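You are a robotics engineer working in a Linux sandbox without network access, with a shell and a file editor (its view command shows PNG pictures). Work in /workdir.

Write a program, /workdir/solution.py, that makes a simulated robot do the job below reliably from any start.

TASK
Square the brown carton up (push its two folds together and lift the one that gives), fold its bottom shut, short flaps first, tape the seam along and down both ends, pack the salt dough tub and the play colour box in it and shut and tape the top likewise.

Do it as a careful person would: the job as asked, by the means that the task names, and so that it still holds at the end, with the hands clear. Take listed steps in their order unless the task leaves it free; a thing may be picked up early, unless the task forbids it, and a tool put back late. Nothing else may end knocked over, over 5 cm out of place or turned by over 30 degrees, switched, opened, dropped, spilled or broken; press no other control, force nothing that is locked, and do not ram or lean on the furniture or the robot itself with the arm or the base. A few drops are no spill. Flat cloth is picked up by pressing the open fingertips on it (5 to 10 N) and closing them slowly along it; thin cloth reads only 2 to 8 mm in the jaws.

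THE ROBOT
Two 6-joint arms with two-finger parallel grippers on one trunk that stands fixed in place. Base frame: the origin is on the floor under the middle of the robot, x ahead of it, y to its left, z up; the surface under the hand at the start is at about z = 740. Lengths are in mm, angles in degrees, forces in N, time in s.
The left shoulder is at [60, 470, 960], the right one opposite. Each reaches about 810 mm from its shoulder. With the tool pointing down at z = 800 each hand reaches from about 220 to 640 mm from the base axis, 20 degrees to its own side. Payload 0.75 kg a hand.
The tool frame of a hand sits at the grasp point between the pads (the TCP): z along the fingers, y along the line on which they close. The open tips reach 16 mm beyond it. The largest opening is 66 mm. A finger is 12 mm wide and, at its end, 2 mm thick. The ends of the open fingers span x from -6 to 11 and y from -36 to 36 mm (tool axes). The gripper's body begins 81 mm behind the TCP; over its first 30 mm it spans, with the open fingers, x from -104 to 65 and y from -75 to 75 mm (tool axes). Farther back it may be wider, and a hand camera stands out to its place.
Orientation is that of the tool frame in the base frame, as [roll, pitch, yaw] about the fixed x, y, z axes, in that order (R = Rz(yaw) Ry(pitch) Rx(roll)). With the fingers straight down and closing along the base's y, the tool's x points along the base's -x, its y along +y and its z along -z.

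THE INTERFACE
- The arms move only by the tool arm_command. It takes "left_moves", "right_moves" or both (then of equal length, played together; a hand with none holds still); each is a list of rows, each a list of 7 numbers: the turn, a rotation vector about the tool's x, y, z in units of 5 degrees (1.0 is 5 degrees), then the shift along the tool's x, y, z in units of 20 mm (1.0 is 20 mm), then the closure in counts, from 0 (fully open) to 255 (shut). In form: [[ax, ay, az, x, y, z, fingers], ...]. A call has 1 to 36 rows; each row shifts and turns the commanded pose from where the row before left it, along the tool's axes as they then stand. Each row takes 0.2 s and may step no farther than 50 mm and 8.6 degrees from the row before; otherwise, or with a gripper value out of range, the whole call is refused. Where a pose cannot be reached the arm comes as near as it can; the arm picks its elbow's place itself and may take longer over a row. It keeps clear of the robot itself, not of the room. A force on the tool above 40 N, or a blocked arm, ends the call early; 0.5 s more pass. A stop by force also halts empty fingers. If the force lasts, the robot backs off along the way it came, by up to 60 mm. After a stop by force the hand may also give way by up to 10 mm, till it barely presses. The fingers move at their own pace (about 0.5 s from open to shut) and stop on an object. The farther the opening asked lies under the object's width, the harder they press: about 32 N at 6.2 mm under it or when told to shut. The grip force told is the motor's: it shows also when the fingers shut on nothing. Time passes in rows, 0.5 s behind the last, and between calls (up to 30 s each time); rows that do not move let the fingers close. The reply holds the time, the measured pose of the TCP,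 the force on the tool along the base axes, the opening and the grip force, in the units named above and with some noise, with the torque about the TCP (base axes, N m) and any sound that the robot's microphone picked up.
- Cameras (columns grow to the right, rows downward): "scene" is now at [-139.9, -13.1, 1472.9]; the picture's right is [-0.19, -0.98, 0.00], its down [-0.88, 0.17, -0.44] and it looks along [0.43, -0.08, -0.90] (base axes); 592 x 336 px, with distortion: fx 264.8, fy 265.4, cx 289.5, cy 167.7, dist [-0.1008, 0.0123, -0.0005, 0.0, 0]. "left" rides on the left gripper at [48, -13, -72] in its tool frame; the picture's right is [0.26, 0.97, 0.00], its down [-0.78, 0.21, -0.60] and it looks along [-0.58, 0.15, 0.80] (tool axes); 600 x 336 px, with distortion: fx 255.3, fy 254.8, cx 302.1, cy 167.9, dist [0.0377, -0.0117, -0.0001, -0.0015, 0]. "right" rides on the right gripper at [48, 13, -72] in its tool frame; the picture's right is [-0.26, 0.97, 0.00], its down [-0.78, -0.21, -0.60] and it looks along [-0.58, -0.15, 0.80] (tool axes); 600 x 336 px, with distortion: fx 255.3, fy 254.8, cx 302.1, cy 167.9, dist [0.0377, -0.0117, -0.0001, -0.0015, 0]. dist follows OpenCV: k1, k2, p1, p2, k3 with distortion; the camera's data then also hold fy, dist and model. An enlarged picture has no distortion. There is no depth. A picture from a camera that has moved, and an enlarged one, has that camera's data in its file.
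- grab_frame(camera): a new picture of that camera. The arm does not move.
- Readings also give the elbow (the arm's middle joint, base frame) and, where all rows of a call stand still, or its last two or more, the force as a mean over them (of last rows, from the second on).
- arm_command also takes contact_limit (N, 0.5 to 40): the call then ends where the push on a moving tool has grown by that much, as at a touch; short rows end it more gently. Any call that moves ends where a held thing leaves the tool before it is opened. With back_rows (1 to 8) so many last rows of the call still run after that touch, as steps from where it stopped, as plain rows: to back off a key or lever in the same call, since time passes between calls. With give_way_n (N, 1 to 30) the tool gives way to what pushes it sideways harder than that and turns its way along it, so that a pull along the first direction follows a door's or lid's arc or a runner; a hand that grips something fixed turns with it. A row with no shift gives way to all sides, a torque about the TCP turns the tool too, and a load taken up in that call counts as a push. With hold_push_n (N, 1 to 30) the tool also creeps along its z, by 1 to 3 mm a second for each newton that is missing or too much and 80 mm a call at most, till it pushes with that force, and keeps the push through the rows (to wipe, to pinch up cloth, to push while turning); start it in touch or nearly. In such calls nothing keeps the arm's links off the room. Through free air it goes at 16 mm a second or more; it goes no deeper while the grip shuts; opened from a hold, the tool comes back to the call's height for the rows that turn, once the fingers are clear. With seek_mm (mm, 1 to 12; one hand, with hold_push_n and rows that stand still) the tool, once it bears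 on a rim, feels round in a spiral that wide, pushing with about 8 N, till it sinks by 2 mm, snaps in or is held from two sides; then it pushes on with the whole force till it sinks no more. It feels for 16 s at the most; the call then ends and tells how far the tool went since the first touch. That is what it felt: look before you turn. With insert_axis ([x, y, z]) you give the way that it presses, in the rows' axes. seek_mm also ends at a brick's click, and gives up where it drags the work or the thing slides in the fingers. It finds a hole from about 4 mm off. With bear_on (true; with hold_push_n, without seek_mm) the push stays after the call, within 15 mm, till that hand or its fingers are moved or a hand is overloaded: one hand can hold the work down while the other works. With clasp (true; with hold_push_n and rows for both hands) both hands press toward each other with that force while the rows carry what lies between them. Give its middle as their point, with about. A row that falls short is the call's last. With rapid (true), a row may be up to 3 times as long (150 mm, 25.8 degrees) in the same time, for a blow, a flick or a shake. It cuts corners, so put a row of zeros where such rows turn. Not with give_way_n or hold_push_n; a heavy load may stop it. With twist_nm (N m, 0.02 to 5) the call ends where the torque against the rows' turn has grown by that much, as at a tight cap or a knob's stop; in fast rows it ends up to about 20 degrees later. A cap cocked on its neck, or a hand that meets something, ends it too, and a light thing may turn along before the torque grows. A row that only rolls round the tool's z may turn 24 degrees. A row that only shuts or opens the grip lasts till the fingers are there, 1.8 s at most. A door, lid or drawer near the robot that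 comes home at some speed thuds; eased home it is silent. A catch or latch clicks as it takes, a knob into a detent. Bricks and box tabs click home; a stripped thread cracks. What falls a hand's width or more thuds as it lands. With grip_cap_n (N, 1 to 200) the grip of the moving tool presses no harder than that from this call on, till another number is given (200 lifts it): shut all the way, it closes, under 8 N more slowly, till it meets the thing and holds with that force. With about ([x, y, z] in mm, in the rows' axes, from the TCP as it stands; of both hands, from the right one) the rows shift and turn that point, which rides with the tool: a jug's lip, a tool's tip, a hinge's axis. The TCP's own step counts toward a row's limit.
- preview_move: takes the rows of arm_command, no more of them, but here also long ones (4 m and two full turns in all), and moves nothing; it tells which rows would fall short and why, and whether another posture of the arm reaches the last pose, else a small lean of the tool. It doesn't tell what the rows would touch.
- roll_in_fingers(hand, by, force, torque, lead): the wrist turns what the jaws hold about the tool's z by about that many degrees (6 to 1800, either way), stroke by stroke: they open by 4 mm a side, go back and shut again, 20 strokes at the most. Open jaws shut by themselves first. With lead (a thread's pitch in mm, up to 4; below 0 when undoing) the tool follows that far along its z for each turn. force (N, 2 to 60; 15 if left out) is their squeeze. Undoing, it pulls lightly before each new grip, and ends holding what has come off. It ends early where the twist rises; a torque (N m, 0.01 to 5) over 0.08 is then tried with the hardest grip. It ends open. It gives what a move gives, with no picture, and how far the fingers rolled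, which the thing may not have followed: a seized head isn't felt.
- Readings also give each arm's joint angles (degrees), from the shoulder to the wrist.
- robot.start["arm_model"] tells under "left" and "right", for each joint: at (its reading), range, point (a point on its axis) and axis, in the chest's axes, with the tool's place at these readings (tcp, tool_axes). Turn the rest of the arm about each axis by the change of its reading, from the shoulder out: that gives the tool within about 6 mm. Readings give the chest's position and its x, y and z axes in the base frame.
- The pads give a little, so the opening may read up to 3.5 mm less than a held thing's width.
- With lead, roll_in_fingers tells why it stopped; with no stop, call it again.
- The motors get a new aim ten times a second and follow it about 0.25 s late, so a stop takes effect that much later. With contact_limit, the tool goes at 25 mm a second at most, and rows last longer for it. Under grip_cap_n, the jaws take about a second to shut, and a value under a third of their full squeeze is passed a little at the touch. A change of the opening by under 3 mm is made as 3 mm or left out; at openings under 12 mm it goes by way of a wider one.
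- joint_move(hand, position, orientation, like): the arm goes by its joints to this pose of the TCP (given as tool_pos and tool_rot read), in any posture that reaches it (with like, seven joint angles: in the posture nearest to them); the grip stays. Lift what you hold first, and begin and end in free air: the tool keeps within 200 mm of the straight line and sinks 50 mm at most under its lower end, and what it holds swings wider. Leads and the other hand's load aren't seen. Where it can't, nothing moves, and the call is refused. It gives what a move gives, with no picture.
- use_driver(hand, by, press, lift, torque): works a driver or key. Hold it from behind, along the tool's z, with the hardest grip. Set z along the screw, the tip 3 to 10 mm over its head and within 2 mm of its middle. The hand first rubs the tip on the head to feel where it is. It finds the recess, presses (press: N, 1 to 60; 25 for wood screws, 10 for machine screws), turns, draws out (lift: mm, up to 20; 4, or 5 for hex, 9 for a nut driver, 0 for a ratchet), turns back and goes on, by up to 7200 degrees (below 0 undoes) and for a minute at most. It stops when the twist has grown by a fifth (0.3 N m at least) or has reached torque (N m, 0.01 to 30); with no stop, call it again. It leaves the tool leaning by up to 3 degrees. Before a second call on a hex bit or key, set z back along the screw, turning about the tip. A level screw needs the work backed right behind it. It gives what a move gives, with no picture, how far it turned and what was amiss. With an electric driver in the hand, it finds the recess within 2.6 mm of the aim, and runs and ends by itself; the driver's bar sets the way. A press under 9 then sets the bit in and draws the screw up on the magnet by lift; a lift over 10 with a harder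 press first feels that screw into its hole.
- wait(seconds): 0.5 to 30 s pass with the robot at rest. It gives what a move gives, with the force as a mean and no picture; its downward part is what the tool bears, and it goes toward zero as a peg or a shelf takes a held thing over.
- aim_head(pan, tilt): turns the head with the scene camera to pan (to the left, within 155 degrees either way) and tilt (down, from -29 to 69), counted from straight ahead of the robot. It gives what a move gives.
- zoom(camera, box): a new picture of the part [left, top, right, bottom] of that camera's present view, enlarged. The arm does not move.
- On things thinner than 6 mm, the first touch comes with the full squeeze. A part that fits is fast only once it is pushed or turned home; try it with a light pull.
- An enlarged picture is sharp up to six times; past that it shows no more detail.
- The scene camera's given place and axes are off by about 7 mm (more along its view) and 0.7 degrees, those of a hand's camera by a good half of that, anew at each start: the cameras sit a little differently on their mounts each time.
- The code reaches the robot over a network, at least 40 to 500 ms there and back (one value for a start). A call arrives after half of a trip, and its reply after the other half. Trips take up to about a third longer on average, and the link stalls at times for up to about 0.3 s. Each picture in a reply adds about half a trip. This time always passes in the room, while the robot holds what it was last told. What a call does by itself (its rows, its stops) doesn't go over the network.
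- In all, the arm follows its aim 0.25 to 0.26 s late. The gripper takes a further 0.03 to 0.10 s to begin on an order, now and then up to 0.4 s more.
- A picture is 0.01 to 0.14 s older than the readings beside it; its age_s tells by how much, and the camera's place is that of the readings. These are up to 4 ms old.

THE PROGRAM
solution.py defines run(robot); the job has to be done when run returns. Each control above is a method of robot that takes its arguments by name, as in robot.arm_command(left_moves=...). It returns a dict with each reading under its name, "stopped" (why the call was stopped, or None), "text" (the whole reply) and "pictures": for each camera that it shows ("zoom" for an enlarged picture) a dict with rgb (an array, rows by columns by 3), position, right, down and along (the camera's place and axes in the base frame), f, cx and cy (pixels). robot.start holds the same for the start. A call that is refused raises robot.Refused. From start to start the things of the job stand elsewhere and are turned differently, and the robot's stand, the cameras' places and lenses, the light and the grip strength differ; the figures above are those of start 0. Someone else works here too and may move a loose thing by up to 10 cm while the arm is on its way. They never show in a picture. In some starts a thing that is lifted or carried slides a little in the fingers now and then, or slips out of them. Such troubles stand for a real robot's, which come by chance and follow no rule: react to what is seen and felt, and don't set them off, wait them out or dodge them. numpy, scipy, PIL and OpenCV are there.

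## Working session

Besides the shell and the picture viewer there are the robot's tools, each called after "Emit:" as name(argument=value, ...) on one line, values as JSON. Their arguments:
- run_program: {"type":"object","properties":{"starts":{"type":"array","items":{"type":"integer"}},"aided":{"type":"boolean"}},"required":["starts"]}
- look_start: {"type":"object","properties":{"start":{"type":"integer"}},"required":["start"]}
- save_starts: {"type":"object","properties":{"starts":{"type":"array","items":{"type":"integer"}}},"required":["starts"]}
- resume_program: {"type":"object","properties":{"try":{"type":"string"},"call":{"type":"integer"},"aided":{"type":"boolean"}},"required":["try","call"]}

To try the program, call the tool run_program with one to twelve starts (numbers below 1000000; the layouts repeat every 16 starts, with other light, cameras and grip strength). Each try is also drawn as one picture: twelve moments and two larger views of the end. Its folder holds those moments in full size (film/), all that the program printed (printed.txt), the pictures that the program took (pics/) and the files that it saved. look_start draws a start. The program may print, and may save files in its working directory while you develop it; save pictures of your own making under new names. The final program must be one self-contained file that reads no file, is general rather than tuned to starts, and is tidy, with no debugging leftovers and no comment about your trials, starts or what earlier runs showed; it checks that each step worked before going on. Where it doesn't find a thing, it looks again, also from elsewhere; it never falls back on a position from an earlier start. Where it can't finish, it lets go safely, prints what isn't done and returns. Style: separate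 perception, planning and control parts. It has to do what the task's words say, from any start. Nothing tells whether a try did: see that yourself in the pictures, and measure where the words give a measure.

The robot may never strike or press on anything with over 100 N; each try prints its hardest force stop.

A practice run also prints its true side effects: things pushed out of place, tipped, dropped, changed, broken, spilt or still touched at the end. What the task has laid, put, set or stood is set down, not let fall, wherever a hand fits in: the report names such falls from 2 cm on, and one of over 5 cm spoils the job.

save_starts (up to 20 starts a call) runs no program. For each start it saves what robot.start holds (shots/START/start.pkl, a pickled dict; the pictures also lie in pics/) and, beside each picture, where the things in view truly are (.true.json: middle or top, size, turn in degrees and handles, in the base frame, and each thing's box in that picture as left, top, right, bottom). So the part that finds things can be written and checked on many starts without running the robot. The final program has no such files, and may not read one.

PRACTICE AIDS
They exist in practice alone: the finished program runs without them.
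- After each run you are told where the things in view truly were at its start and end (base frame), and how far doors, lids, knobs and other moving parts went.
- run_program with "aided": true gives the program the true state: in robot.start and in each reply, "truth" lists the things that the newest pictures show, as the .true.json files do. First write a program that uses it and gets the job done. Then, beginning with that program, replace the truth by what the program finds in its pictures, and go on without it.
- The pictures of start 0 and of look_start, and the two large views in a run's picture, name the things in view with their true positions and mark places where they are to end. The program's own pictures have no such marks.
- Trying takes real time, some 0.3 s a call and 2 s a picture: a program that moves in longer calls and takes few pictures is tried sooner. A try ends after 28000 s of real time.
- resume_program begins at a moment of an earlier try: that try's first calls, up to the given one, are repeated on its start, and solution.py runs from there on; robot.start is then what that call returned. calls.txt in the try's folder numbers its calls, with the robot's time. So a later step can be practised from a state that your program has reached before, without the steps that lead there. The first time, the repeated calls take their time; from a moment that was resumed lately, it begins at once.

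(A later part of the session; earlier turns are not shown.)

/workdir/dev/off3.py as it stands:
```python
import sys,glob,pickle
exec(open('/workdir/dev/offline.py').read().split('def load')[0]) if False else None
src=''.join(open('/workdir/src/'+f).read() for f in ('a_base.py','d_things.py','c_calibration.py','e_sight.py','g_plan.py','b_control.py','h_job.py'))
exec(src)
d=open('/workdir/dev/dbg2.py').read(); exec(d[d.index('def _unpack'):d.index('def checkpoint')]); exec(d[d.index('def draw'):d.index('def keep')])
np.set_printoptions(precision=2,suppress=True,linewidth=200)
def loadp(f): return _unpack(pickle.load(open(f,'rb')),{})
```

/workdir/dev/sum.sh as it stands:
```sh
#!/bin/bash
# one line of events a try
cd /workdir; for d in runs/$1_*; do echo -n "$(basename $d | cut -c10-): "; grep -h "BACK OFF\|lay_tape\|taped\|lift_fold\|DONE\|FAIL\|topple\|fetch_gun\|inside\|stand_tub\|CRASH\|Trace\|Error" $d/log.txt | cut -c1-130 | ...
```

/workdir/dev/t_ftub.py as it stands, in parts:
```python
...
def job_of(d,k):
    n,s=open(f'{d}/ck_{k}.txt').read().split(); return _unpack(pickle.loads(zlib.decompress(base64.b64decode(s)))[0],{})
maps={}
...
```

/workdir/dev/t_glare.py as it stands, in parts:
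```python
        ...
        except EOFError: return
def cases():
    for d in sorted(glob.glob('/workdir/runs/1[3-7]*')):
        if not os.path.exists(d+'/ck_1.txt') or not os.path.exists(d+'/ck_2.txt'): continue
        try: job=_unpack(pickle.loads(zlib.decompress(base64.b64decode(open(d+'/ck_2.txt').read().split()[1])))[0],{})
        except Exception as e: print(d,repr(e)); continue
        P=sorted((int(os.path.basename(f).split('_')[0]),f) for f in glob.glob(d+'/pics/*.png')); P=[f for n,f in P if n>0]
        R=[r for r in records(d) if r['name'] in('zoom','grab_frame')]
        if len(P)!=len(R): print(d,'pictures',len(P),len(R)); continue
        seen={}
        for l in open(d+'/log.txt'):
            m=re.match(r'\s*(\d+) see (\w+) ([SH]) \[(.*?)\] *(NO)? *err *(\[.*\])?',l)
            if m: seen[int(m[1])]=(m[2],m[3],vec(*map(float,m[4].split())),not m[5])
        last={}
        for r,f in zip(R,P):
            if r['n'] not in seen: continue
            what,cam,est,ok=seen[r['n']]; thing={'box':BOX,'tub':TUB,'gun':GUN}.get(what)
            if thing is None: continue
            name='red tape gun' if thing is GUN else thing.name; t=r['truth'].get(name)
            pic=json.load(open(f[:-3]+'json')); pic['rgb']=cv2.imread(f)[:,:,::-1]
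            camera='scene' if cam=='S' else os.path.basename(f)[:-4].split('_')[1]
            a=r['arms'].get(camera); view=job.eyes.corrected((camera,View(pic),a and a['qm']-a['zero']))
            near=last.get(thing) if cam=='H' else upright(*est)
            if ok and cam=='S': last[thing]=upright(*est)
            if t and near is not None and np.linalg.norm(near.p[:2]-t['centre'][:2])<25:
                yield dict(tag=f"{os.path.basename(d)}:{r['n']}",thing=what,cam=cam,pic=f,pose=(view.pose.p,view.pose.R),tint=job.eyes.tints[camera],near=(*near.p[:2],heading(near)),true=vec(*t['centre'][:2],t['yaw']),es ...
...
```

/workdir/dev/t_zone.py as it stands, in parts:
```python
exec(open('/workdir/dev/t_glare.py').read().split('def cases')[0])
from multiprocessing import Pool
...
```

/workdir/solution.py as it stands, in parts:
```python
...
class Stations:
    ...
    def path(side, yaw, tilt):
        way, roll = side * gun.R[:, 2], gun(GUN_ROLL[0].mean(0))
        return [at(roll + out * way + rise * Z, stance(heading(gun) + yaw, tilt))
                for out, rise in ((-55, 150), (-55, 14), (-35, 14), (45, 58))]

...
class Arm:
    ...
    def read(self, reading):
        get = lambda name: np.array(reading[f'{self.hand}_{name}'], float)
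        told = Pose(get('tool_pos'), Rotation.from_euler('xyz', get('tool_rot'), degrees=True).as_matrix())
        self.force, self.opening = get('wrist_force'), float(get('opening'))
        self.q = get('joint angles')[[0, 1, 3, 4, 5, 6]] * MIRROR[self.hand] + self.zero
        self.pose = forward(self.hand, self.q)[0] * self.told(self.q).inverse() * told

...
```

Emit:
run_program(starts=[429,431,432,435,439,445], aided=true)

```text
start 429: the program ran to its end; ended at 1189 s after 671 calls; force stops 0; side effects: none; picture: runs/171_start429/film.png
truly, at the start (base frame, mm): brown carton middle [472.0, -160.0, 742.0], turned -115.0 degrees; salt dough tub middle [321.0, 33.0, 771.0], turned 117.0 degrees; brown carton inside top [434.0, -142.0, 813.0], turned -115.0 degrees; play colour box middle [523.0, 30.0, 765.0], turned 80.0 degrees; brown carton left bottom flap middle [412.0, -99.0, 748.0], turned to 0.0 degrees (shut 90.0, open 0.0); brown carton front bottom flap middle [396.0, -124.0, 742.0], turned to 0.0 degrees (shut 90.0, open 0.0); brown carton left wall middle [485.0, -132.0, 748.0], turned to 2.0 degrees (shut 90.0, open 0.0); brown carton back bottom flap middle [337.0, -251.0, 751.0], turned to 0.0 degrees (shut 90.0, open 0.0); noodle die middle [328.0, 300.0, 747.0], turned 90.0 degrees; pin cap middle [423.0, 300.0, 749.0], turned 90.0 degrees; brown carton back wall middle [413.0, -287.0, 751.0], turned to 178.0 degrees (shut 90.0, open 0.0); press piston middle [528.0, 295.0, 777.0], turned 90.0 degrees; brown carton left top flap middle [557.0, -166.0, 748.0], turned to 0.0 degrees (shut 90.0, open 0.0); brown carton back top flap middle [489.0, -322.0, 751.0], turned to 0.0 degrees (shut 90.0, open 0.0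); brown carton front top flap middle [548.0, -195.0, 742.0], turned to 0.0 degrees (shut 90.0, open 0.0); star die middle [338.0, 390.0, 747.0], turned 90.0 degrees
truly, at the end (base frame, mm): brown carton middle [400.0, -63.0, 790.0], turned -48.0 degrees; noodle die middle [328.0, 300.0, 747.0], turned 90.0 degrees; star die middle [338.0, 390.0, 747.0], turned 90.0 degrees; lever knob middle [433.0, 390.0, 757.0], turned 90.0 degrees; pin cap middle [423.0, 300.0, 749.0], turned 90.0 degrees; red tape gun middle [453.0, -498.0, 769.0], turned 1.0 degrees; brown carton right top flap middle [391.0, -163.0, 834.0], turned to 90.1 degrees (shut 90.0, open 0.0); brown carton back top flap middle [323.0, -139.0, 838.0], turned to 90.2 degrees (shut 90.0, open 0.0); press piston middle [528.0, 295.0, 777.0], turned 90.0 degrees; press barrel middle [538.0, 385.0, 775.0], turned 90.0 degrees; brown carton right wall middle [416.0, -189.0, 790.0], turned to 87.6 degrees (shut 90.0, open 0.0); brown carton back wall middle [297.0, -163.0, 790.0], turned to 92.4 degrees (shut 90.0, open 0.0); press stand middle [485.0, 515.0, 837.0], turned -90.0 degrees; brown carton front top flap middle [373.0, -86.0, 838.0], turned to 90.3 degrees (shut 90.0, open 0.0); brown carton left top flap middle [305.0, -62.0, 834.0], turned to 90.0 degrees (shut 90.0, open 0.0); pivot pin middle [443.0, 645.0, 780.0], turned 90.0 degrees
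truly, parts that move: brown carton left bottom flap turns from 90 (shut) to 0 (open) degrees: 0 at the start, -1.3 to 101.3 on the way, 89.7 at the end; brown carton front bottom flap turns from 90 (shut) to 0 (open) degrees: 0 at the start, -1.5 to 90.4 on the way, 90 at the end; brown carton left wall turns from 90 (shut) to 0 (open) degrees: 2 at the start, 2 to 135 on the way, 87.6 at the end; brown carton back bottom flap turns from 90 (shut) to 0 (open) degrees: 0 at the start, -10.6 to 90.4 on the way, 90 at the end; brown carton back wall turns from 90 (shut) to 0 (open) degrees: 178 at the start, 45 to 178 on the way, 92.4 at the end; brown carton left top flap turns from 90 (shut) to 0 (open) degrees: 0 at the start, -1 to 92 on the way, 90 at the end; brown carton back top flap turns from 90 (shut) to 0 (open) degrees: 0 at the start, -0.7 to 90.3 on the way, 90.2 at the end; brown carton front top flap turns from 90 (shut) to 0 (open) degrees: 0 at the start, -2.7 to 90.4 on the way, 90.3 at the end

start 431: the program ran to its end; ended at 995 s after 612 calls; force stops 0; side effects: none; picture: runs/171_start431/film.png
truly, at the start (base frame, mm): salt dough tub middle [492.0, 74.0, 771.0], turned 126.0 degrees; brown carton inside top [471.0, -101.0, 813.0], turned -101.0 degrees; play colour box middle [373.0, 150.0, 765.0], turned -126.0 degrees; brown carton back bottom flap middle [404.0, -230.0, 751.0], turned to 0.0 degrees (shut 90.0, open 0.0); brown carton front bottom flap middle [430.0, -93.0, 742.0], turned to 0.0 degrees (shut 90.0, open 0.0); brown carton left bottom flap middle [439.0, -64.0, 748.0], turned to 0.0 degrees (shut 90.0, open 0.0); brown carton back wall middle [486.0, -246.0, 751.0], turned to 178.0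 degrees (shut 90.0, open 0.0); brown carton left wall middle [518.0, -79.0, 748.0], turned to 2.0 degrees (shut 90.0, open 0.0); noodle die middle [378.0, 350.0, 747.0], turned 90.0 degrees; brown carton back top flap middle [568.0, -262.0, 751.0], turned to 0.0 degrees (shut 90.0, open 0.0); pin cap middle [473.0, 350.0, 749.0], turned 90.0 degrees; red tape gun middle [473.0, -427.0, 769.0], turned 20.0 degrees; brown carton front top flap middle [595.0, -124.0, 742.0], turned to 0.0 degrees (shut 90.0, open 0.0); brown carton left top flap middle [596.0, -94.0, 748.0], turned to 0.0 degrees (shut 90.0, open 0.0); press piston middle [578.0, 345.0, 777.0], turned 90.0 degrees; star die middle [388.0, 440.0, 747.0], turned 90.0 degrees
truly, at the end (base frame, mm): brown carton middle [415.0, -65.0, 790.0], turned -48.0 degrees; noodle die middle [378.0, 350.0, 747.0], turned 90.0 degrees; star die middle [388.0, 440.0, 747.0], turned 90.0 degrees; red tape gun middle [476.0, -424.0, 769.0], turned 20.0 degrees; pin cap middle [473.0, 350.0, 749.0], turned 90.0 degrees; brown carton right top flap middle [407.0, -165.0, 834.0], turned to 90.1 degrees (shut 90.0, open 0.0); lever knob middle [483.0, 440.0, 757.0], turned 90.0 degrees; brown carton back top flap middle [339.0, -142.0, 838.0], turned to 90.2 degrees (shut 90.0, open 0.0); brown carton right wall middle [432.0, -191.0, 790.0], turned to 87.7 degrees (shut 90.0, open 0.0); brown carton back wall middle [313.0, -166.0, 790.0], turned to 92.3 degrees (shut 90.0, open 0.0); press piston middle [578.0, 345.0, 777.0], turned 90.0 degrees; press barrel middle [588.0, 435.0, 775.0], turned 90.0 degrees; brown carton front top flap middle [389.0, -89.0, 838.0], turned to 90.3 degrees (shut 90.0, open 0.0); brown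 carton left top flap middle [320.0, -66.0, 834.0], turned to 90.0 degrees (shut 90.0, open 0.0); press stand middle [536.0, 565.0, 837.0], turned -90.0 degrees; brown carton left wall middle [295.0, -40.0, 790.0], turned to 87.7 degrees (shut 90.0, open 0.0)
truly, parts that move: brown carton back bottom flap turns from 90 (shut) to 0 (open) degrees: 0 at the start, -9.5 to 90.4 on the way, 90 at the end; brown carton front bottom flap turns from 90 (shut) to 0 (open) degrees: 0 at the start, -1.7 to 90.4 on the way, 90 at the end; brown carton left bottom flap turns from 90 (shut) to 0 (open) degrees: 0 at the start, -0.7 to 101.6 on the way, 89.7 at the end; brown carton back wall turns from 90 (shut) to 0 (open) degrees: 178 at the start, 45 to 178 on the way, 92.3 at the end; brown carton left wall turns from 90 (shut) to 0 (open) degrees: 2 at the start, 2 to 135 on the way, 87.7 at the end; brown carton back top flap turns from 90 (shut) to 0 (open) degrees: 0 at the start, -1.2 to 90.4 on the way, 90.2 at the end; brown carton front top flap turns from 90 (shut) to 0 (open) degrees: 0 at the start, -1.9 to 90.4 on the way, 90.3 at the end; brown carton left top flap turns from 90 (shut) to 0 (open) degrees: 0 at the start, -1.4 to 91 on the way, 90 at the end

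start 432: the program ran to its end; ended at 1053 s after 629 calls; force stops 0; side effects: none; picture: runs/171_start432/film.png
truly, at the start (base frame, mm): brown carton middle [472.0, -96.0, 742.0], turned -92.0 degrees; salt dough tub middle [300.0, 72.0, 771.0], turned 142.0 degrees; brown carton inside top [430.0, -95.0, 813.0], turned -92.0 degrees; play colour box middle [466.0, 128.0, 765.0], turned -179.0 degrees; brown carton left bottom flap middle [393.0, -63.0, 748.0], turned to 0.0 degrees (shut 90.0, open 0.0); brown carton front bottom flap middle [388.0, -93.0, 742.0], turned to 0.0 degrees (shut 90.0, open 0.0); brown carton back bottom flap middle [384.0, -233.0, 751.0], turned to 0.0 degrees (shut 90.0, open 0.0); brown carton left wall middle [473.0, -66.0, 748.0], turned to 2.0 degrees (shut 90.0, open 0.0); brown carton back wall middle [468.0, -236.0, 751.0], turned to 178.0 degrees (shut 90.0, open 0.0); noodle die middle [328.0, 350.0, 747.0], turned 90.0 degrees; pin cap middle [423.0, 350.0, 749.0], turned 90.0 degrees; brown carton left top flap middle [552.0, -68.0, 748.0], turned to 0.0 degrees (shut 90.0, open 0.0); brown carton front top flap middle [555.0, -98.0, 742.0], turned to 0.0 degrees (shut 90.0, open 0.0); brown carton back top flap middle [551.0, -238.0, 751.0], turned to 0.0 degrees (shut 90.0, open 0.0)
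truly, at the end (base frame, mm): brown carton middle [402.0, -65.0, 790.0], turned -46.0 degrees; noodle die middle [328.0, 350.0, 747.0], turned 90.0 degrees; red tape gun middle [439.0, -425.0, 769.0], turned 12.0 degrees; pin cap middle [423.0, 350.0, 749.0], turned 90.0 degrees; star die middle [338.0, 440.0, 747.0], turned 90.0 degrees; lever knob middle [433.0, 440.0, 757.0], turned 90.0 degrees; brown carton right top flap middle [396.0, -165.0, 834.0], turned to 90.0 degrees (shut 90.0, open 0.0); brown carton back top flap middle [326.0, -143.0, 838.0], turned to 90.2 degrees (shut 90.0, open 0.0); press piston middle [528.0, 345.0, 777.0], turned 90.0 degrees; brown carton right wall middle [421.0, -190.0, 790.0], turned to 88.1 degrees (shut 90.0, open 0.0); brown carton back wall middle [301.0, -168.0, 790.0], turned to 91.9 degrees (shut 90.0, open 0.0); press barrel middle [538.0, 435.0, 775.0], turned 90.0 degrees; brown carton front top flap middle [376.0, -90.0, 838.0], turned to 90.3 degrees (shut 90.0, open 0.0); press stand middle [486.0, 565.0, 837.0], turned -90.0 degrees; brown carton left top flap middle [306.0, -68.0, 834.0], turned to 90.0 degrees (shut 90.0, open 0.0); brown carton left wall middle [281.0, -43.0, 790.0], turned to 88.1 degrees (shut 90.0, open 0.0)
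truly, parts that move: brown carton left bottom flap turns from 90 (shut) to 0 (open) degrees: 0 at the start, -0.2 to 100.9 on the way, 89.7 at the end; brown carton front bottom flap turns from 90 (shut) to 0 (open) degrees: 0 at the start, -0.7 to 90.5 on the way, 90 at the end; brown carton back bottom flap turns from 90 (shut) to 0 (open) degrees: 0 at the start, -9.8 to 90.3 on the way, 90 at the end; brown carton left wall turns from 90 (shut) to 0 (open) degrees: 2 at the start, 2 to 135 on the way, 88.1 at the end; brown carton back wall turns from 90 (shut) to 0 (open) degrees: 178 at the start, 45 to 178 on the way, 91.9 at the end; brown carton left top flap turns from 90 (shut) to 0 (open) degrees: 0 at the start, -1.1 to 92.6 on the way, 90 at the end; brown carton front top flap turns from 90 (shut) to 0 (open) degrees: 0 at the start, -1.7 to 90.3 on the way, 90.3 at the end; brown carton back top flap turns from 90 (shut) to 0 (open) degrees: 0 at the start, -1.4 to 90.3 on the way, 90.2 at the end

start 435: the program ran to its end; ended at 1022 s after 621 calls; force stops 0; side effects: none; picture: runs/171_start435/film.png
truly, at the start (base frame, mm): brown carton middle [466.0, -113.0, 742.0], turned -77.0 degrees; salt dough tub middle [433.0, 96.0, 771.0], turned 100.0 degrees; brown carton inside top [425.0, -122.0, 813.0], turned -77.0 degrees; play colour box middle [479.0, 200.0, 765.0], turned 19.0 degrees; brown carton back bottom flap middle [416.0, -268.0, 751.0], turned to 0.0 degrees (shut 90.0, open 0.0); brown carton front bottom flap middle [384.0, -132.0, 742.0], turned to 0.0 degrees (shut 90.0, open 0.0); brown carton left bottom flap middle [381.0, -102.0, 748.0], turned to 0.0 degrees (shut 90.0, open 0.0);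 brown carton back wall middle [498.0, -249.0, 751.0], turned to 178.0 degrees (shut 90.0, open 0.0); noodle die middle [328.0, 350.0, 747.0], turned 90.0 degrees; brown carton left wall middle [459.0, -83.0, 748.0], turned to 2.0 degrees (shut 90.0, open 0.0); pin cap middle [423.0, 350.0, 749.0], turned 90.0 degrees; brown carton back top flap middle [579.0, -230.0, 751.0], turned to 0.0 degrees (shut 90.0, open 0.0); red tape gun middle [458.0, -443.0, 769.0], turned -3.0 degrees; press piston middle [528.0, 345.0, 777.0], turned 90.0 degrees; brown carton front top flap middle [547.0, -94.0, 742.0], turned to 0.0 degrees (shut 90.0, open 0.0); brown carton left top flap middle [537.0, -65.0, 748.0], turned to 0.0 degrees (shut 90.0, open 0.0)
truly, at the end (base frame, mm): brown carton middle [393.0, -60.0, 790.0], turned -47.0 degrees; noodle die middle [328.0, 350.0, 747.0], turned 90.0 degrees; star die middle [338.0, 440.0, 747.0], turned 90.0 degrees; pin cap middle [423.0, 350.0, 749.0], turned 90.0 degrees; lever knob middle [433.0, 440.0, 757.0], turned 90.0 degrees; red tape gun middle [459.0, -441.0, 769.0], turned -8.0 degrees; brown carton right top flap middle [386.0, -161.0, 834.0], turned to 90.0 degrees (shut 90.0, open 0.0); press piston middle [528.0, 345.0, 777.0], turned 90.0 degrees; brown carton back top flap middle [318.0, -138.0, 838.0], turned to 90.2 degrees (shut 90.0, open 0.0); brown carton right wall middle [412.0, -186.0, 790.0], turned to 87.8 degrees (shut 90.0, open 0.0); brown carton back wall middle [291.0, -162.0, 790.0], turned to 92.2 degrees (shut 90.0, open 0.0); press barrel middle [538.0, 435.0, 775.0], turned 90.0 degrees; brown carton front top flap middle [367.0, -85.0, 838.0], turned to 90.3 degrees (shut 90.0, open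 0.0); press stand middle [485.0, 565.0, 837.0], turned -90.0 degrees; brown carton left top flap middle [298.0, -62.0, 834.0], turned to 90.0 degrees (shut 90.0, open 0.0); pivot pin middle [443.0, 695.0, 780.0], turned 90.0 degrees
truly, parts that move: brown carton back bottom flap turns from 90 (shut) to 0 (open) degrees: 0 at the start, -10.9 to 90.4 on the way, 90 at the end; brown carton front bottom flap turns from 90 (shut) to 0 (open) degrees: 0 at the start, -1.3 to 90.5 on the way, 90 at the end; brown carton left bottom flap turns from 90 (shut) to 0 (open) degrees: 0 at the start, -0.9 to 102.1 on the way, 89.7 at the end; brown carton back wall turns from 90 (shut) to 0 (open) degrees: 178 at the start, 45 to 178 on the way, 92.2 at the end; brown carton left wall turns from 90 (shut) to 0 (open) degrees: 2 at the start, 2 to 135 on the way, 87.8 at the end; brown carton back top flap turns from 90 (shut) to 0 (open) degrees: 0 at the start, -2.3 to 90.4 on the way, 90.2 at the end; brown carton front top flap turns from 90 (shut) to 0 (open) degrees: 0 at the start, -2.3 to 90.3 on the way, 90.3 at the end; brown carton left top flap turns from 90 (shut) to 0 (open) degrees: 0 at the start, -1.1 to 92.1 on the way, 90 at the end

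start 439: the program ran to its end; ended at 478 s after 302 calls; force stops 1, the hardest at 40 N; side effects: parcel back bottom is still touched; picture: runs/171_start439/film.png
truly, at the start (base frame, mm): brown carton middle [486.0, -39.0, 742.0], turned -114.0 degrees; salt dough tub middle [358.0, 200.0, 771.0], turned 104.0 degrees; brown carton inside top [447.0, -22.0, 813.0], turned -114.0 degrees; play colour box middle [471.0, 240.0, 765.0], turned -55.0 degrees; brown carton back bottom flap middle [352.0, -132.0, 751.0], turned to 0.0 degrees (shut 90.0, open 0.0); brown carton back wall middle [428.0, -167.0, 751.0], turned to 178.0 degrees (shut 90.0, open 0.0); brown carton front bottom flap middle [409.0, -5.0, 742.0], turned to 0.0 degrees (shut 90.0, open 0.0); brown carton back top flap middle [505.0, -201.0, 751.0], turned to 0.0 degrees (shut 90.0, open 0.0); brown carton left bottom flap middle [425.0, 21.0, 748.0], turned to 0.0 degrees (shut 90.0, open 0.0); noodle die middle [378.0, 450.0, 747.0], turned 90.0 degrees; pin cap middle [473.0, 450.0, 749.0], turned 90.0 degrees; brown carton left wall middle [498.0, -12.0, 748.0], turned to 2.0 degrees (shut 90.0, open 0.0); press piston middle [578.0, 445.0, 777.0], turned 90.0 degrees; brown carton front top flap middle [562.0, -73.0, 742.0], turned to 0.0 degrees (shut 90.0, open 0.0); brown carton left top flap middle [571.0, -44.0, 748.0], turned to 0.0 degrees (shut 90.0, open 0.0); star die middle [388.0, 540.0, 747.0], turned 90.0 degrees
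truly, at the end (base frame, mm): brown carton middle [431.0, -407.0, 842.0], turned 63.0 degrees; salt dough tub middle [346.0, 326.0, 771.0], turned 124.0 degrees; brown carton inside top [392.0, -387.0, 913.0], turned 63.0 degrees; play colour box middle [455.0, 318.0, 765.0], turned -44.0 degrees; brown carton back bottom flap middle [355.0, -363.0, 982.0], turned to 1.6 degrees (shut 90.0, open 0.0); brown carton left bottom flap middle [362.0, -484.0, 947.0], turned to -1.2 degrees (shut 90.0, open 0.0); brown carton back wall middle [320.0, -345.0, 909.0], turned to 92.1 degrees (shut 90.0, open 0.0); brown carton front bottom flap middle [426.0, -404.0, 907.0], turned to 80.2 degrees (shut 90.0, open 0.0); brown carton left wall middle [330.0, -467.0, 876.0], turned to 87.9 degrees (shut 90.0, open 0.0); brown carton right bottom flap middle [455.0, -302.0, 946.0], turned to 0.2 degrees (shut 90.0, open 0.0); brown carton right wall middle [422.0, -285.0, 876.0], turned to 87.9 degrees (shut 90.0, open 0.0); brown carton back top flap middle [285.0, -328.0, 834.0], turned to -0.5 degrees (shut 90.0, open 0.0); brown carton right top flap middle [389.0, -269.0, 804.0], turned to 0.4 degrees (shut 90.0, open 0.0); brown carton left top flap middle [296.0, -451.0, 805.0], turned to -1.2 degrees (shut 90.0, open 0.0); brown carton front top flap middle [394.0, -388.0, 770.0], turned to 6.6 degrees (shut 90.0, open 0.0); red tape gun middle [530.0, -366.0, 769.0], turned 21.0 degrees
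truly, parts that move: brown carton back bottom flap turns from 90 (shut) to 0 (open) degrees: 0 at the start, -6.7 to 2.5 on the way, 1.6 at the end; brown carton back wall turns from 90 (shut) to 0 (open) degrees: 178 at the start, 45 to 178 on the way, 92.1 at the end; brown carton front bottom flap turns from 90 (shut) to 0 (open) degrees: 0 at the start, -0.6 to 135.2 on the way, 80.2 at the end; brown carton back top flap turns from 90 (shut) to 0 (open) degrees: 0 at the start, -1 to 4 on the way, -0.5 at the end; brown carton left bottom flap turns from 90 (shut) to 0 (open) degrees: 0 at the start, -4.3 to 3.1 on the way, -1.2 at the end; brown carton left wall turns from 90 (shut) to 0 (open) degrees: 2 at the start, 2 to 135 on the way, 87.9 at the end; brown carton front top flap turns from 90 (shut) to 0 (open) degrees: 0 at the start, -1.4 to 19.1 on the way, 6.6 at the end; brown carton left top flap turns from 90 (shut) to 0 (open) degrees: 0 at the start, -1.4 to 0 on the way, -1.2 at the end

start 445: the program ran to its end; ended at 1031 s after 642 calls; force stops 0; side effects: none; picture: runs/171_start445/film.png
truly, at the start (base frame, mm): brown carton middle [472.0, -160.0, 742.0], turned -115.0 degrees; salt dough tub middle [321.0, 33.0, 771.0], turned 117.0 degrees; brown carton inside top [434.0, -142.0, 813.0], turned -115.0 degrees; play colour box middle [523.0, 30.0, 765.0], turned 80.0 degrees; brown carton back wall middle [413.0, -287.0, 751.0], turned to 178.0 degrees (shut 90.0, open 0.0); brown carton back bottom flap middle [337.0, -252.0, 751.0], turned to 0.0 degrees (shut 90.0, open 0.0); brown carton back top flap middle [489.0, -322.0, 751.0], turned to 0.0 degrees (shut 90.0, open 0.0); brown carton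 left wall middle [485.0, -133.0, 748.0], turned to 2.0 degrees (shut 90.0, open 0.0); brown carton front bottom flap middle [396.0, -125.0, 742.0], turned to 0.0 degrees (shut 90.0, open 0.0); brown carton front top flap middle [548.0, -195.0, 742.0], turned to 0.0 degrees (shut 90.0, open 0.0); brown carton left bottom flap middle [412.0, -99.0, 748.0], turned to 0.0 degrees (shut 90.0, open 0.0); brown carton left top flap middle [557.0, -166.0, 748.0], turned to 0.0 degrees (shut 90.0, open 0.0); red tape gun middle [448.0, -500.0, 769.0], turned 3.0 degrees; carton leaflet middle [757.0, -316.0, 873.0], turned -95.0 degrees; noodle die middle [328.0, 300.0, 747.0], turned 90.0 degrees; pin cap middle [423.0, 300.0, 749.0], turned 90.0 degrees
truly, at the end (base frame, mm): brown carton middle [394.0, -66.0, 790.0], turned -47.0 degrees; noodle die middle [328.0, 300.0, 747.0], turned 90.0 degrees; star die middle [338.0, 390.0, 747.0], turned 90.0 degrees; lever knob middle [433.0, 390.0, 757.0], turned 90.0 degrees; pin cap middle [423.0, 300.0, 749.0], turned 90.0 degrees; red tape gun middle [448.0, -498.0, 769.0], turned 2.0 degrees; brown carton right top flap middle [388.0, -166.0, 834.0], turned to 90.0 degrees (shut 90.0, open 0.0); brown carton back top flap middle [319.0, -144.0, 838.0], turned to 90.2 degrees (shut 90.0, open 0.0); press piston middle [528.0, 295.0, 777.0], turned 90.0 degrees; brown carton right wall middle [413.0, -191.0, 790.0], turned to 87.4 degrees (shut 90.0, open 0.0); press barrel middle [538.0, 385.0, 775.0], turned 90.0 degrees; brown carton back wall middle [293.0, -168.0, 790.0], turned to 92.6 degrees (shut 90.0, open 0.0); press stand middle [486.0, 515.0, 837.0], turned -90.0 degrees; brown carton front top flap middle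 [368.0, -90.0, 838.0], turned to 90.3 degrees (shut 90.0, open 0.0); brown carton left top flap middle [299.0, -68.0, 834.0], turned to 90.0 degrees (shut 90.0, open 0.0); pivot pin middle [443.0, 645.0, 780.0], turned 90.0 degrees
truly, parts that move: brown carton back wall turns from 90 (shut) to 0 (open) degrees: 178 at the start, 45 to 178 on the way, 92.6 at the end; brown carton back bottom flap turns from 90 (shut) to 0 (open) degrees: 0 at the start, -10.6 to 90.4 on the way, 90 at the end; brown carton back top flap turns from 90 (shut) to 0 (open) degrees: 0 at the start, -1.5 to 90.3 on the way, 90.2 at the end; brown carton left wall turns from 90 (shut) to 0 (open) degrees: 2 at the start, 2 to 135 on the way, 87.4 at the end; brown carton front bottom flap turns from 90 (shut) to 0 (open) degrees: 0 at the start, -0.8 to 90.4 on the way, 90 at the end; brown carton front top flap turns from 90 (shut) to 0 (open) degrees: 0 at the start, -2.5 to 90.3 on the way, 90.3 at the end; brown carton left bottom flap turns from 90 (shut) to 0 (open) degrees: 0 at the start, -1.3 to 94.1 on the way, 89.7 at the end; brown carton left top flap turns from 90 (shut) to 0 (open) degrees: 0 at the start, -1.2 to 94.4 on the way, 90 at the end
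```

```bash
cd /workdir && cp bak/solution_169.py solution.py; dev/sum.sh 171 | cut -c1-420; sed -n '/== ck 4/,$p' runs/171_start439/log.txt | cut -c1-230; sed -n 1565,1612p solution.py;  sed -n 1900,1977p solution.py; sed -n 2049,2079p solution.py
```

```text
429: 164 LF 2 6.1 -> up;333 LT True;seam 0.334;near 0.419;far 0.303;seam 0.005;in True;in True;650 LT True;seam 0.318;near 0.202;far 0.328;DONE 1188.5;

431: 138 LF 2 6.1 -> up;307 LT True;seam 0.35;near 0.372;far 0.445;seam 0.014;in True;in True;591 LT True;seam 0.343;near 0.296;far 0.315;DONE 994.6;

432: 84 BACK OFF ('check_hold:1713', ('the play colour box is not in the hand',));150 LF 2 6.1 -> up;325 LT True;seam 0.364;near 0.418;far 0.414;seam 0.007;in True;in True;608 LT True;seam 0.359;near 0.295;far 0.342;DONE 1053.1;

435: 138 LF 2 6.1 -> up;310 LT True;seam 0.34;near 0.52;far 0.405;seam 0.008;in True;in True;600 LT True;seam 0.327;near 0.203;far 0.324;DONE 1021.6;

439: 136 LF 2 6.1 -> up;175 BACK OFF ('drag:1957', ('stopped in row 1 (right hand): the force on the tool passed its limit at 40 N (the readings ar;181 BACK OFF ('drag:1957', ('stopped in row 1 (right hand): the force on the tool passed its limit at 40 N (the readings ar;236 BACK OFF ('drag:1957', ('stopped in row 1 (right hand): the force on the tool passed its limit at 40 N (the readings ar;242 BACK OFF ('fold_shor

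445: 151 LF 2 6.1 -> up;316 LT True;seam 0.361;near 0.422;far 0.365;seam 0.011;in True;in True;621 LT True;seam 0.348;near 0.286;far 0.339;DONE 1030.6;

== ck 4 call 111 t=166
   112 fit tube [385.2  16.2  -2.7  11.2] ('true', array([399.,  19.,   1.]))
   113 see carton S [385.7  13.7  -0.7]  err [-13.3  -5.3  -1.7]
   136 lift_fold 2 6.1 -> up
   154 fit tube [388.2  18.4  -0.5  93.1] ('true', array([401.,  27.,   1.]))
== ck 5 call 155 t=243
   171 fit carton [ 345.1 -101.   160.8  -14.9] ('true', array([343.8, -66.4, 859. , 136. ]))
== ck 6 call 172 t=277
   ! 175 drag:1957 stopped in row 1 (right hand): the force on the tool passed its limit at 40 N (the readings are from after the stop); the commande
   175 BACK OFF ('drag:1957', ('stopped in row 1 (right hand): the force on the tool passed its limit at 40 N (the readings ar
   T back [356 -66 863 133] btf=4 bw=107 lw=73 rw=73 t90
   181 BACK OFF ('drag:1957', ('stopped in row 1 (right hand): the force on the tool passed its limit at 40 N (the readings ar
   T back [347 -97 859 144] bw=105 lw=75 rw=75 t90
   186 fit carton [ 370.2 -125.8  147.4    0.5] ('true', array([347.2, -97. , 859. , 144. ]))
   REACH right fold_short_flaps:2001 32
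   REACH right fold_short_flaps:2002 22
   REACH right fold_short_flaps:2003 13
   REACH right fold_short_flaps:2006 10
   T short [ 307 -133  859    6] bw=114 lw=66 rw=66 t90
   held z [ 74.8 -15.8  19.7]
   236 BACK OFF ('drag:1957', ('stopped in row 1 (right hand): the force on the tool passed its limit at 40 N (the readings ar
   T back [ 319 -182  859   16] bw=95 fbf=52 ftf=6 lw=85 rw=85 t90
   241 fit carton [ 323.2 -182.   187.    11. ] ('true', array([ 317.8, -185.8,  859. ,   18. ]))
   REACH left fold_short_flaps:2001 47
   ! 242 fold_short_flaps:2001 right hand out of reach, approached as far as the arm can: row 15 (row 15: joint 5 at its end (1 is at the shoulder); short by 6.0
   242 BACK OFF ('fold_short_flaps:2001', ('a hand fell short of its aim',))
   T back [ 318 -186  859   18] bw=95 fbf=52 ftf=6 lw=85 rw=85 t90
   REACH left back_off:1605 52
   ! 244 back_off:1605 right hand out of reach, approached as far as the arm can: row 1 (row 1: joint 5 at its end (1 is at the shoulder); short by 3.0 m
   REACH left rest:1672 58
   REACH left rest:1673 37
   248 BACK OFF ('fold_short_flaps:2001', ('a hand fell short of its aim',))
   T back [ 318 -186  859   18] bw=95 fbf=52 ftf=6 lw=85 rw=85 t90
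   253 fit carton [ 309.9 -180.1 -104.3   -5. ] ('true', array([ 317.8, -185.8,  859. ,   18. ]))
   REACH left fold_short_flaps:2001 3
   REACH left fold_short_flaps:2006 5
   REACH left fold_short_flaps:2010 27
   REACH left fold_short_flaps:2012 27
   T short [ 325 -220  859   24] fbf=80 ftf=6 t90
   REACH left fold_long_flaps:2029 22
   REACH left fold_long_flaps:2037 17
   REACH left fold_long_flaps:2045 19
   REACH left fold_long_flaps:2049 24
   held z [69.4 -2.9 24. ]
CRASH Failed('the flaps do not shut') [('<lambda>', 2467), ('fold_flaps', 2085), ('persist', 1585)]
   T crash [ 367 -374  842   63] fbf=80 ftf=7 t63
        self.places, self.carton, self.floor = {}, None, {self.left: 0.0, self.right: 0.0}
        self.taken, self.gun_home, self.gun_fell, self.hold = {}, None, False, None

    def persist(self, attempt, tries, trouble, *arms):
        """Repeat an attempt till it tells that its aim is reached. After a stop, these hands or both back off first."""
        stopped = False
        for count in range(tries):
            try:
                if stopped:
                    self.back_off(*(arms or self.arms))
                    stopped = False
                if attempt(count):
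                    return
            except Stopped:
                stopped = True
        raise Failed(trouble)

    def back_off(self, *arms):
        """Put back whatever these hands hold, and take them to rest."""
        ways = {arm: -Z if arm.push[2] < -7 else arm.aim.R[:, 2] for arm in arms}
        for arm in arms:
            thing, grip = self.taken.get(arm, (None, None))
            if thing is GUN and self.holds(arm, GUN):
                self.return_gun()
                continue
            arm.push, self.gun_fell = np.zeros(3), self.gun_fell or thing is GUN
            if thing in (TUB, BOX) and self.holds(arm, thing):
                lift = max(arm.aim.p[2] + 40, TABLE + LID + RIM + 60) - grip.p[2]
                self.rig.move({arm: arm.aim + (grip.p[2] + lift - arm.aim.p[2]) * Z}, step=15)
                self.rig.travel({arm: grip + lift * Z}, step=20)
                self.set_down(arm, grip)
            elif thing in (FLAT_CARTON, FALLEN_GUN):
                self.rig.touch(arm, 15)
            if thing is not None:
                self.let_go(arm, min(66, arm.opening + 14))
        self.rig.move({arm: arm.aim - 30 * ways[arm] for arm in arms}, step=15)
        self.rest(*arms)

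    def give_up(self):
        """Let go of everything safely, as far as that can be done."""
        for _ in range(3):
            try:
                return self.back_off(*self.arms)
            except (Failed, self.rig.robot.Refused):
                continue

    # ---- getting to know the room

                self.overbend(place, angle, furthest)
            self.rest(*self.arms)
        self.persist(attempt, len(heights), 'the carton does not stay square')

    def raise_carton(self, place, goal):
        """Take the lying carton by its upper bottom flap and stand it on its head."""
        rig, arm = self.rig, self.right
        level = as_standing(place) * flap_pinch()
        grip = level.turned(place.R @ Y * 18, level(TIP))
        arm.closure = OPEN
        rig.swing(arm, grip - 60 * grip.R[:, 2] + 90 * Z)
        rig.move({arm: grip - 50 * grip.R[:, 2]})
        rig.settle(arm)
        rig.move({arm: grip}, step=10)
        self.taken[arm] = FLAT_CARTON, grip
        rig.grip(arm, SHUT)
        self.check_hold(arm, FLAT_CARTON)
        rig.move({arm: [pose * flap_pinch() for pose in raising_route(place, goal)]}, step=12, spin=4)
        rig.settle(arm)
        rig.move({arm: goal * flap_pinch()}, step=4)
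        self.let_go(arm, 27)
        rig.move({arm: arm.aim + 55 * Z})
        self.rest(arm)

    def stand_up(self):
        """Stand the squared carton at the taping station with its bottom up."""
        goal = self.stations.taping + RIM * Z

        def attempt(count):
            if count:
                self.carton = self.eyes.carton(goal, OPEN_END, OPEN_END)
                if self.carton is not None:
                    return True
                self.square_up()
            self.raise_carton(self.places[FLAT_CARTON], goal)
        self.persist(attempt, 5, 'the carton does not stand up')
        del self.places[FLAT_CARTON]

    # ---- folding the flaps

    def felt(self, arm):
        """The carton's place, at the height at which this hand has felt the table."""
        return self.carton + self.floor[arm] * Z

    def drag(self, arm, side, goal):
        """Pinch the open carton's short flap at its +x or -x end, and draw the carton by it to a goal."""
        rig, start = self.rig, self.felt(arm)
        arm.closure = OPEN
        rig.travel({arm: short_flap_pinch(start, side, 0, 105)})
        rig.move({arm: short_flap_pinch(start, side, 0, 40)}, step=12)
        rig.settle(arm)
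        self.taken[arm] = FLAT_CARTON, arm.aim
        rig.grip(arm, SHUT)
        self.check_hold(arm, FLAT_CARTON)
        self.carton = upright(*goal.p[:2], heading(goal), self.carton.p[2])
        route = between([start, self.felt(arm)], 30, 9)
        rig.move({arm: [short_flap_pinch(place, side, 0, 42) for place in route]}, step=8, spin=2.5)

    def leave_flap(self, arm, side, angle):
        self.let_go(arm, 40)
        clear = short_flap_pinch(self.felt(arm), side, angle, 90)
        self.rig.move({arm: [clear, clear + 30 * Z]})

    def crease_short_flaps(self, lower):
        """Pinch each short flap and bend it part way in: so it folds easily and keeps the open tube from shearing."""
        rig, arm = self.rig, self.right
        goal = self.stations.taping * upright(0, 0, -5 * (lower == OPEN_END))
        for side in (-1, 1):
            pinch = lambda angle: short_flap_pinch(self.felt(arm), side, angle, 40)
            self.drag(arm, side, goal)
            arm.push = -8 * Z
            rig.move({arm: [pinch(angle) for angle in (0, 15, 30, 45)]}, step=8, spin=4)
            rig.call('wait', seconds=5)
            rig.move({arm: pinch(CREASED_END[0])}, step=8, spin=4)
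            rig.press(arm, np.zeros(3))
            self.leave_flap(arm, side, CREASED_END[0])
        self.rest(arm)

    def flaps_held(self):
        return abs(self.felt(self.left).inverse()(self.left.point())[2] - LID - 2) < 9

    def hold_flaps(self, lower):
        """Press the half risen long flaps shut again with the open left hand, where the gun reaches both ends."""
        rig, left, station = self.rig, self.left, self.stations.taping
        self.carton = self.eyes.carton(self.carton, SHUT_END, lower) or self.carton
        if taping_shortfall(self.carton, gun_hold(GUN_HANG + 10)) > 0 or not close_to(self.carton, station, 40, 15):
            self.bring(station * upright(0, 0, 5, 0), SHUT_END, lower, 4)
        left.closure, pose = OPEN, flap_holder(self.felt(left), 90, 37)
        rig.travel({left: pose + 90 * Z})
        rig.settle(left)
        for rise, force in ((35, 3), (15, 8), (0, 14), (0, 20)):
            left.push = -force * Z
            rig.move({left: pose + rise * Z}, step=6)
        if not self.flaps_held():
            raise Stopped('the flaps do not shut')

    def fold_flaps(self, lower):
        """Shut the upper end, short flaps first; lower tells how the other end is. The left hand stays on it."""
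        def attempt(count):
            if count:
                self.back_off(*self.arms)
            else:
                self.crease_short_flaps(lower)
            self.see_carton(CREASED_END, lower)
            self.fold_short_flaps()
            self.fold_long_flaps()
            return self.flaps_held()
        self.persist(attempt, 4, 'the flaps do not shut')
```

View /workdir/runs/171_start439/film.png

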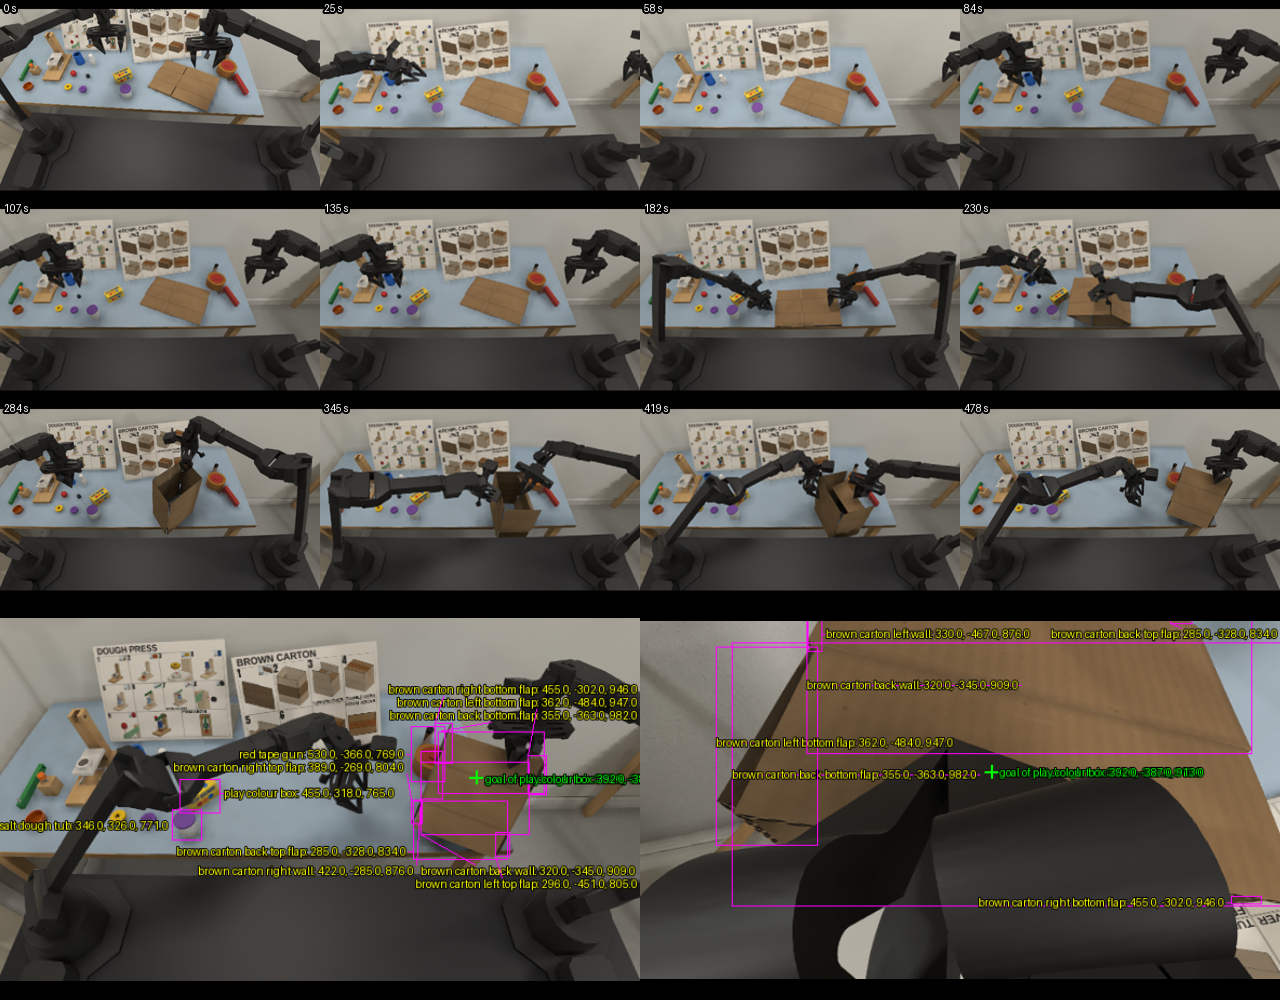

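```bash
cd /workdir && python3 -c "
import cv2,numpy as np
d='runs/171_start439/'
cv2.imwrite('view/a.png',np.hstack([cv2.imread(d+f) for f in ('0154_tube.png','0171_carton.png')]))"; cat > dev/t_skew.py <<'E'
exec(open('/workdir/dev/t_glare.py').read().split('def cases')[0])
for d in sorted(glob.glob('/workdir/runs/1[3-7]*')):
    if not os.path.exists(d+'/ck_5.txt') or not os.path.exists(d+'/ck_6.txt'): continue
    n5,n6=(int(open(d+f'/ck_{k}.txt').read(12).split()[0]) for k in (5,6))
    t=[f for f in sorted(glob.glob(d+'/*_tube.pkl')) if int(os.path.basename(f)[:4])<n5][-1]
    c=[f for f in sorted(glob.glob(d+'/*_carton.pkl')) if n5<int(os.path.basename(f)[:4])<n6][-1]
    a,b=loadp(t),loadp(c); w=lambda T:next((T[k]['now'] for k in('brown carton left wall','brown carton right wall') if k in T),np.nan)
    print(os.path.basename(d)[4:].replace('start',''),round(w(a[3])),round(w(b[3])),round(b[4][3]) if b[4] is not None else None,end=' | ')
E
python3 dev/t_skew.py; echo; python3 dev/rec.py 171_start439 154 175 c | cut -c1-170; sed -n 1849,1902p solution.py; sed -n 1102,1135p solution.py
```

```text
12 91 88 7 | 13 91 85 8 | 11 91 87 6 | 12 91 87 6 | 14 92 88 5 | 15 91 86 8 | 19 92 87 7 | 21 92 87 6 | 26 92 87 6 | 38 91 85 8 | 73 91 87 6 | 16 91 87 6 | 17 92 87 7 | 18 92 88 3 | 20 92 88 6 | 29 92 88 5 | 37 92 87 5 | 103 92 72 7 | 104 92 74 18 | 105 91 87 7 | 106 91 87 6 | 107 92 87 7 | 108 92 87 7 | 109 92 87 6 | 110 92 87 5 | 111 91 86 8 | 112 92 87 7 | 113 91 87 7 | 114 92 74 15 | 115 92 87 7 | 116 92 88 5 | 117 92 87 6 | 118 92 87 7 | 208 92 88 5 | 209 91 87 7 | 210 91 88 5 | 211 92 84 11 | 212 92 87 6 | 213 92 88 5 | 214 92 82 12 | 215 91 71 15 | 217 92 87 6 | 222 92 87 6 | 231 92 71 23 | 233 92 87 6 | 234 92 88 6 | 235 92 88 6 | 236 91 87 7 | 237 92 83 11 | 239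 92 88 5 | 240 92 87 6 | 243 91 84 11 | 244 92 88 7 | 245 92 87 5 | 246 92 87 7 | 248 92 73 25 | 249 91 87 7 | 250 92 87 7 | 253 92 88 5 | 254 92 87 6 | 257 92 87 6 | 258 92 87 4 | 261 92 86 6 | 262 92 86 7 | 264 92 74 22 | 307 92 86 9 | 307 92 86 8 | 400 92 88 5 | 401 92 87 6 | 402 92 79 15 | 403 92 87 8 | 404 91 88 6 | 405 92 87 6 | 407 92 74 17 | 408 92 84 9 | 409 91 86 7 | 410 92 87 8 | 411 92 85 9 | 1007 92 85 8 | 412 92 88 5 | 413 92 87 6 | 414 91 87 7 | 415 91 86 7 | 416 92 87 5 | 417 92 88 6 | 418 92 88 3 | 419 91 84 10 | 420 92 88 7 | 421 92 87 5 | 422 92 87 7 | 423 92 88 4 | 429 92 87 6 | 431 92 86 7 | 432 92 87 6 | 435 92 87 7 | 439 92 70 -15 | 445 92 87 6 | 
154 attempt:1894 B401,27,742,1
162 raise_carton:1924 B345,-64,859,135
174 drag:1956 B351,-64,860,135
175 drag:1957 B356,-65,863,134 STOP
        return None

    def overbend(self, place, angle, furthest):
        """Lean the walls far past upright by a fingertip on top, so that they spring back to square."""
        rig, left, right = self.rig, self.left, self.right
        propped, right.closure = left.push.any(), OPEN
        top = lambda angle, rise: top_presser(place, angle, rise)
        if not propped:
            rig.travel({right: top(angle, 60)})
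            rig.move({right: top(angle, 12)})
        right.push = place.R @ vec(0, 2, -4)
        rig.move({right: top(angle, -2)}, step=4, spin=2)
        rise = right.point(INNER)[2] - top(angle, 0)(INNER)[2]
        right.push = place.R @ vec(0, 2, -8)
        rig.move({right: [top(angle, rise + 3), top(angle, rise), top(angle, rise)]})
        lacking = np.clip(10 - right.force[2], 0, 7)
        if propped:
            rig.press(right, place.R @ vec(0, 3, -11 - lacking))
            left.push = np.zeros(3)
            rig.move({left: left.aim + place.R @ vec(0, 28, 30), right: top(97, rise)}, step=6, spin=2)
            rig.move({left: [left.aim + place.R @ shift for shift in (vec(0, 22, 60), vec(0, 115, 170))]})
        for step in np.linspace(97, furthest, 6):
            force = np.interp(step, (100, 140), (8 + lacking, 4))
            right.push = place.R @ vec(0, np.interp(step, (90, 120), (2.5, 0)), -force)
            rig.move({right: top(step, rise)}, step=8, spin=3)
        rig.call('wait', seconds=6)
        right.push = np.zeros(3)
        rig.move({right: [top(step, rise + 0.15 * (furthest - step)) for step in np.linspace(furthest, 100, 4)[1:]]
                  + [top(95, 35)]}, step=10, spin=4)

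    def square_up(self):
        """Open the flat carton to a tube, and see that its walls stay square by themselves.

        A carton that is raised only a little is hard to tell from a flat one, so it is tried as both in turn."""
        heights, furthest = (6.1, 6.9, 5.3, 7.7, 6.1, 4.5, 6.9, 5.3, 8.5, 6.1), 141

        def attempt(count):
            nonlocal furthest
            place, angle = self.eyes.tube(self.places[FLAT_CARTON])
            if place is None or angle < (18, 18, 12)[count % 3]:
                self.slide_carton()
                place, angle = self.places[FLAT_CARTON], FLAT
            self.places[FLAT_CARTON] = place
            if abs(angle - 90) < 6:
                return True
            if angle < 76:
                place, angle = self.lift_fold(place, angle, heights[count] if angle == FLAT else -2), 87
            else:
                furthest += 0.8 * (90 - angle)
            if place is not None:
                self.places[FLAT_CARTON] = place
                self.overbend(place, angle, furthest)
            self.rest(*self.arms)
        self.persist(attempt, len(heights), 'the carton does not stay square')
def raising_route(place, goal):
    """Poses of the carton as it is turned up about its far edge and drawn in toward a goal."""
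    lying, edge = as_standing(place), place(RIM, 0, 0)
    route = [lying.turned(place.R @ Y * angle, edge) + place.R @ vec(-back, -0.9 * angle, 3 + 0.1 * angle)
             for angle, back in ((15, 30), (30, 77), (50, 150), (70, 192), (90, 235))]
    return route + [goal + 12 * Z]


def leaning(carton, along, across, closing):
    """Fingers down, the wrist leaning toward the carton's +x by along and +y by across; closing is in its axes."""
    return carton.R @ frame(-vec(np.tan(np.radians(along)), np.tan(np.radians(across)), 1), closing)


def short_flap(side, angle, reach, across):
    """Where a fingertip bears on the short flap at the carton's +x or -x end, and the way that it pushes."""
    normal = vec(side * cosd(angle), 0, sind(angle))
    hinge = vec(side * LENGTH / 2, across, HEIGHT / 2 - 3)
    return hinge + reach * vec(-side * sind(angle), 0, cosd(angle)) + (4.2 + 0.8 * cosd(angle)) * normal, -normal


def short_flap_pinch(carton, side, angle, reach):
    """A hand astride the short flap at the carton's +x or -x end, its fingertips that far from the crease."""
    R = about_y(-side * angle) @ frame(-Z, X)
    return carton * at(vec(side * (LENGTH + BOARD) / 2, 0, HEIGHT / 2 - 3) - reach * R[:, 2], R)


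def dragging_hand(carton, station):
    """The hand and the end to draw the open carton by: if it can be reached the near end, where the weight lies."""
    places = carton, upright(*station.p[:2], heading(station), carton.p[2])
    margin = min(joint_margin('left', short_flap_pinch(place, 1, 0, reach)) for place in places for reach in (40, 80))
    return ('left', 1) if margin > 2 else ('right', -1)


def long_flap(side, angle, reach, along):
```

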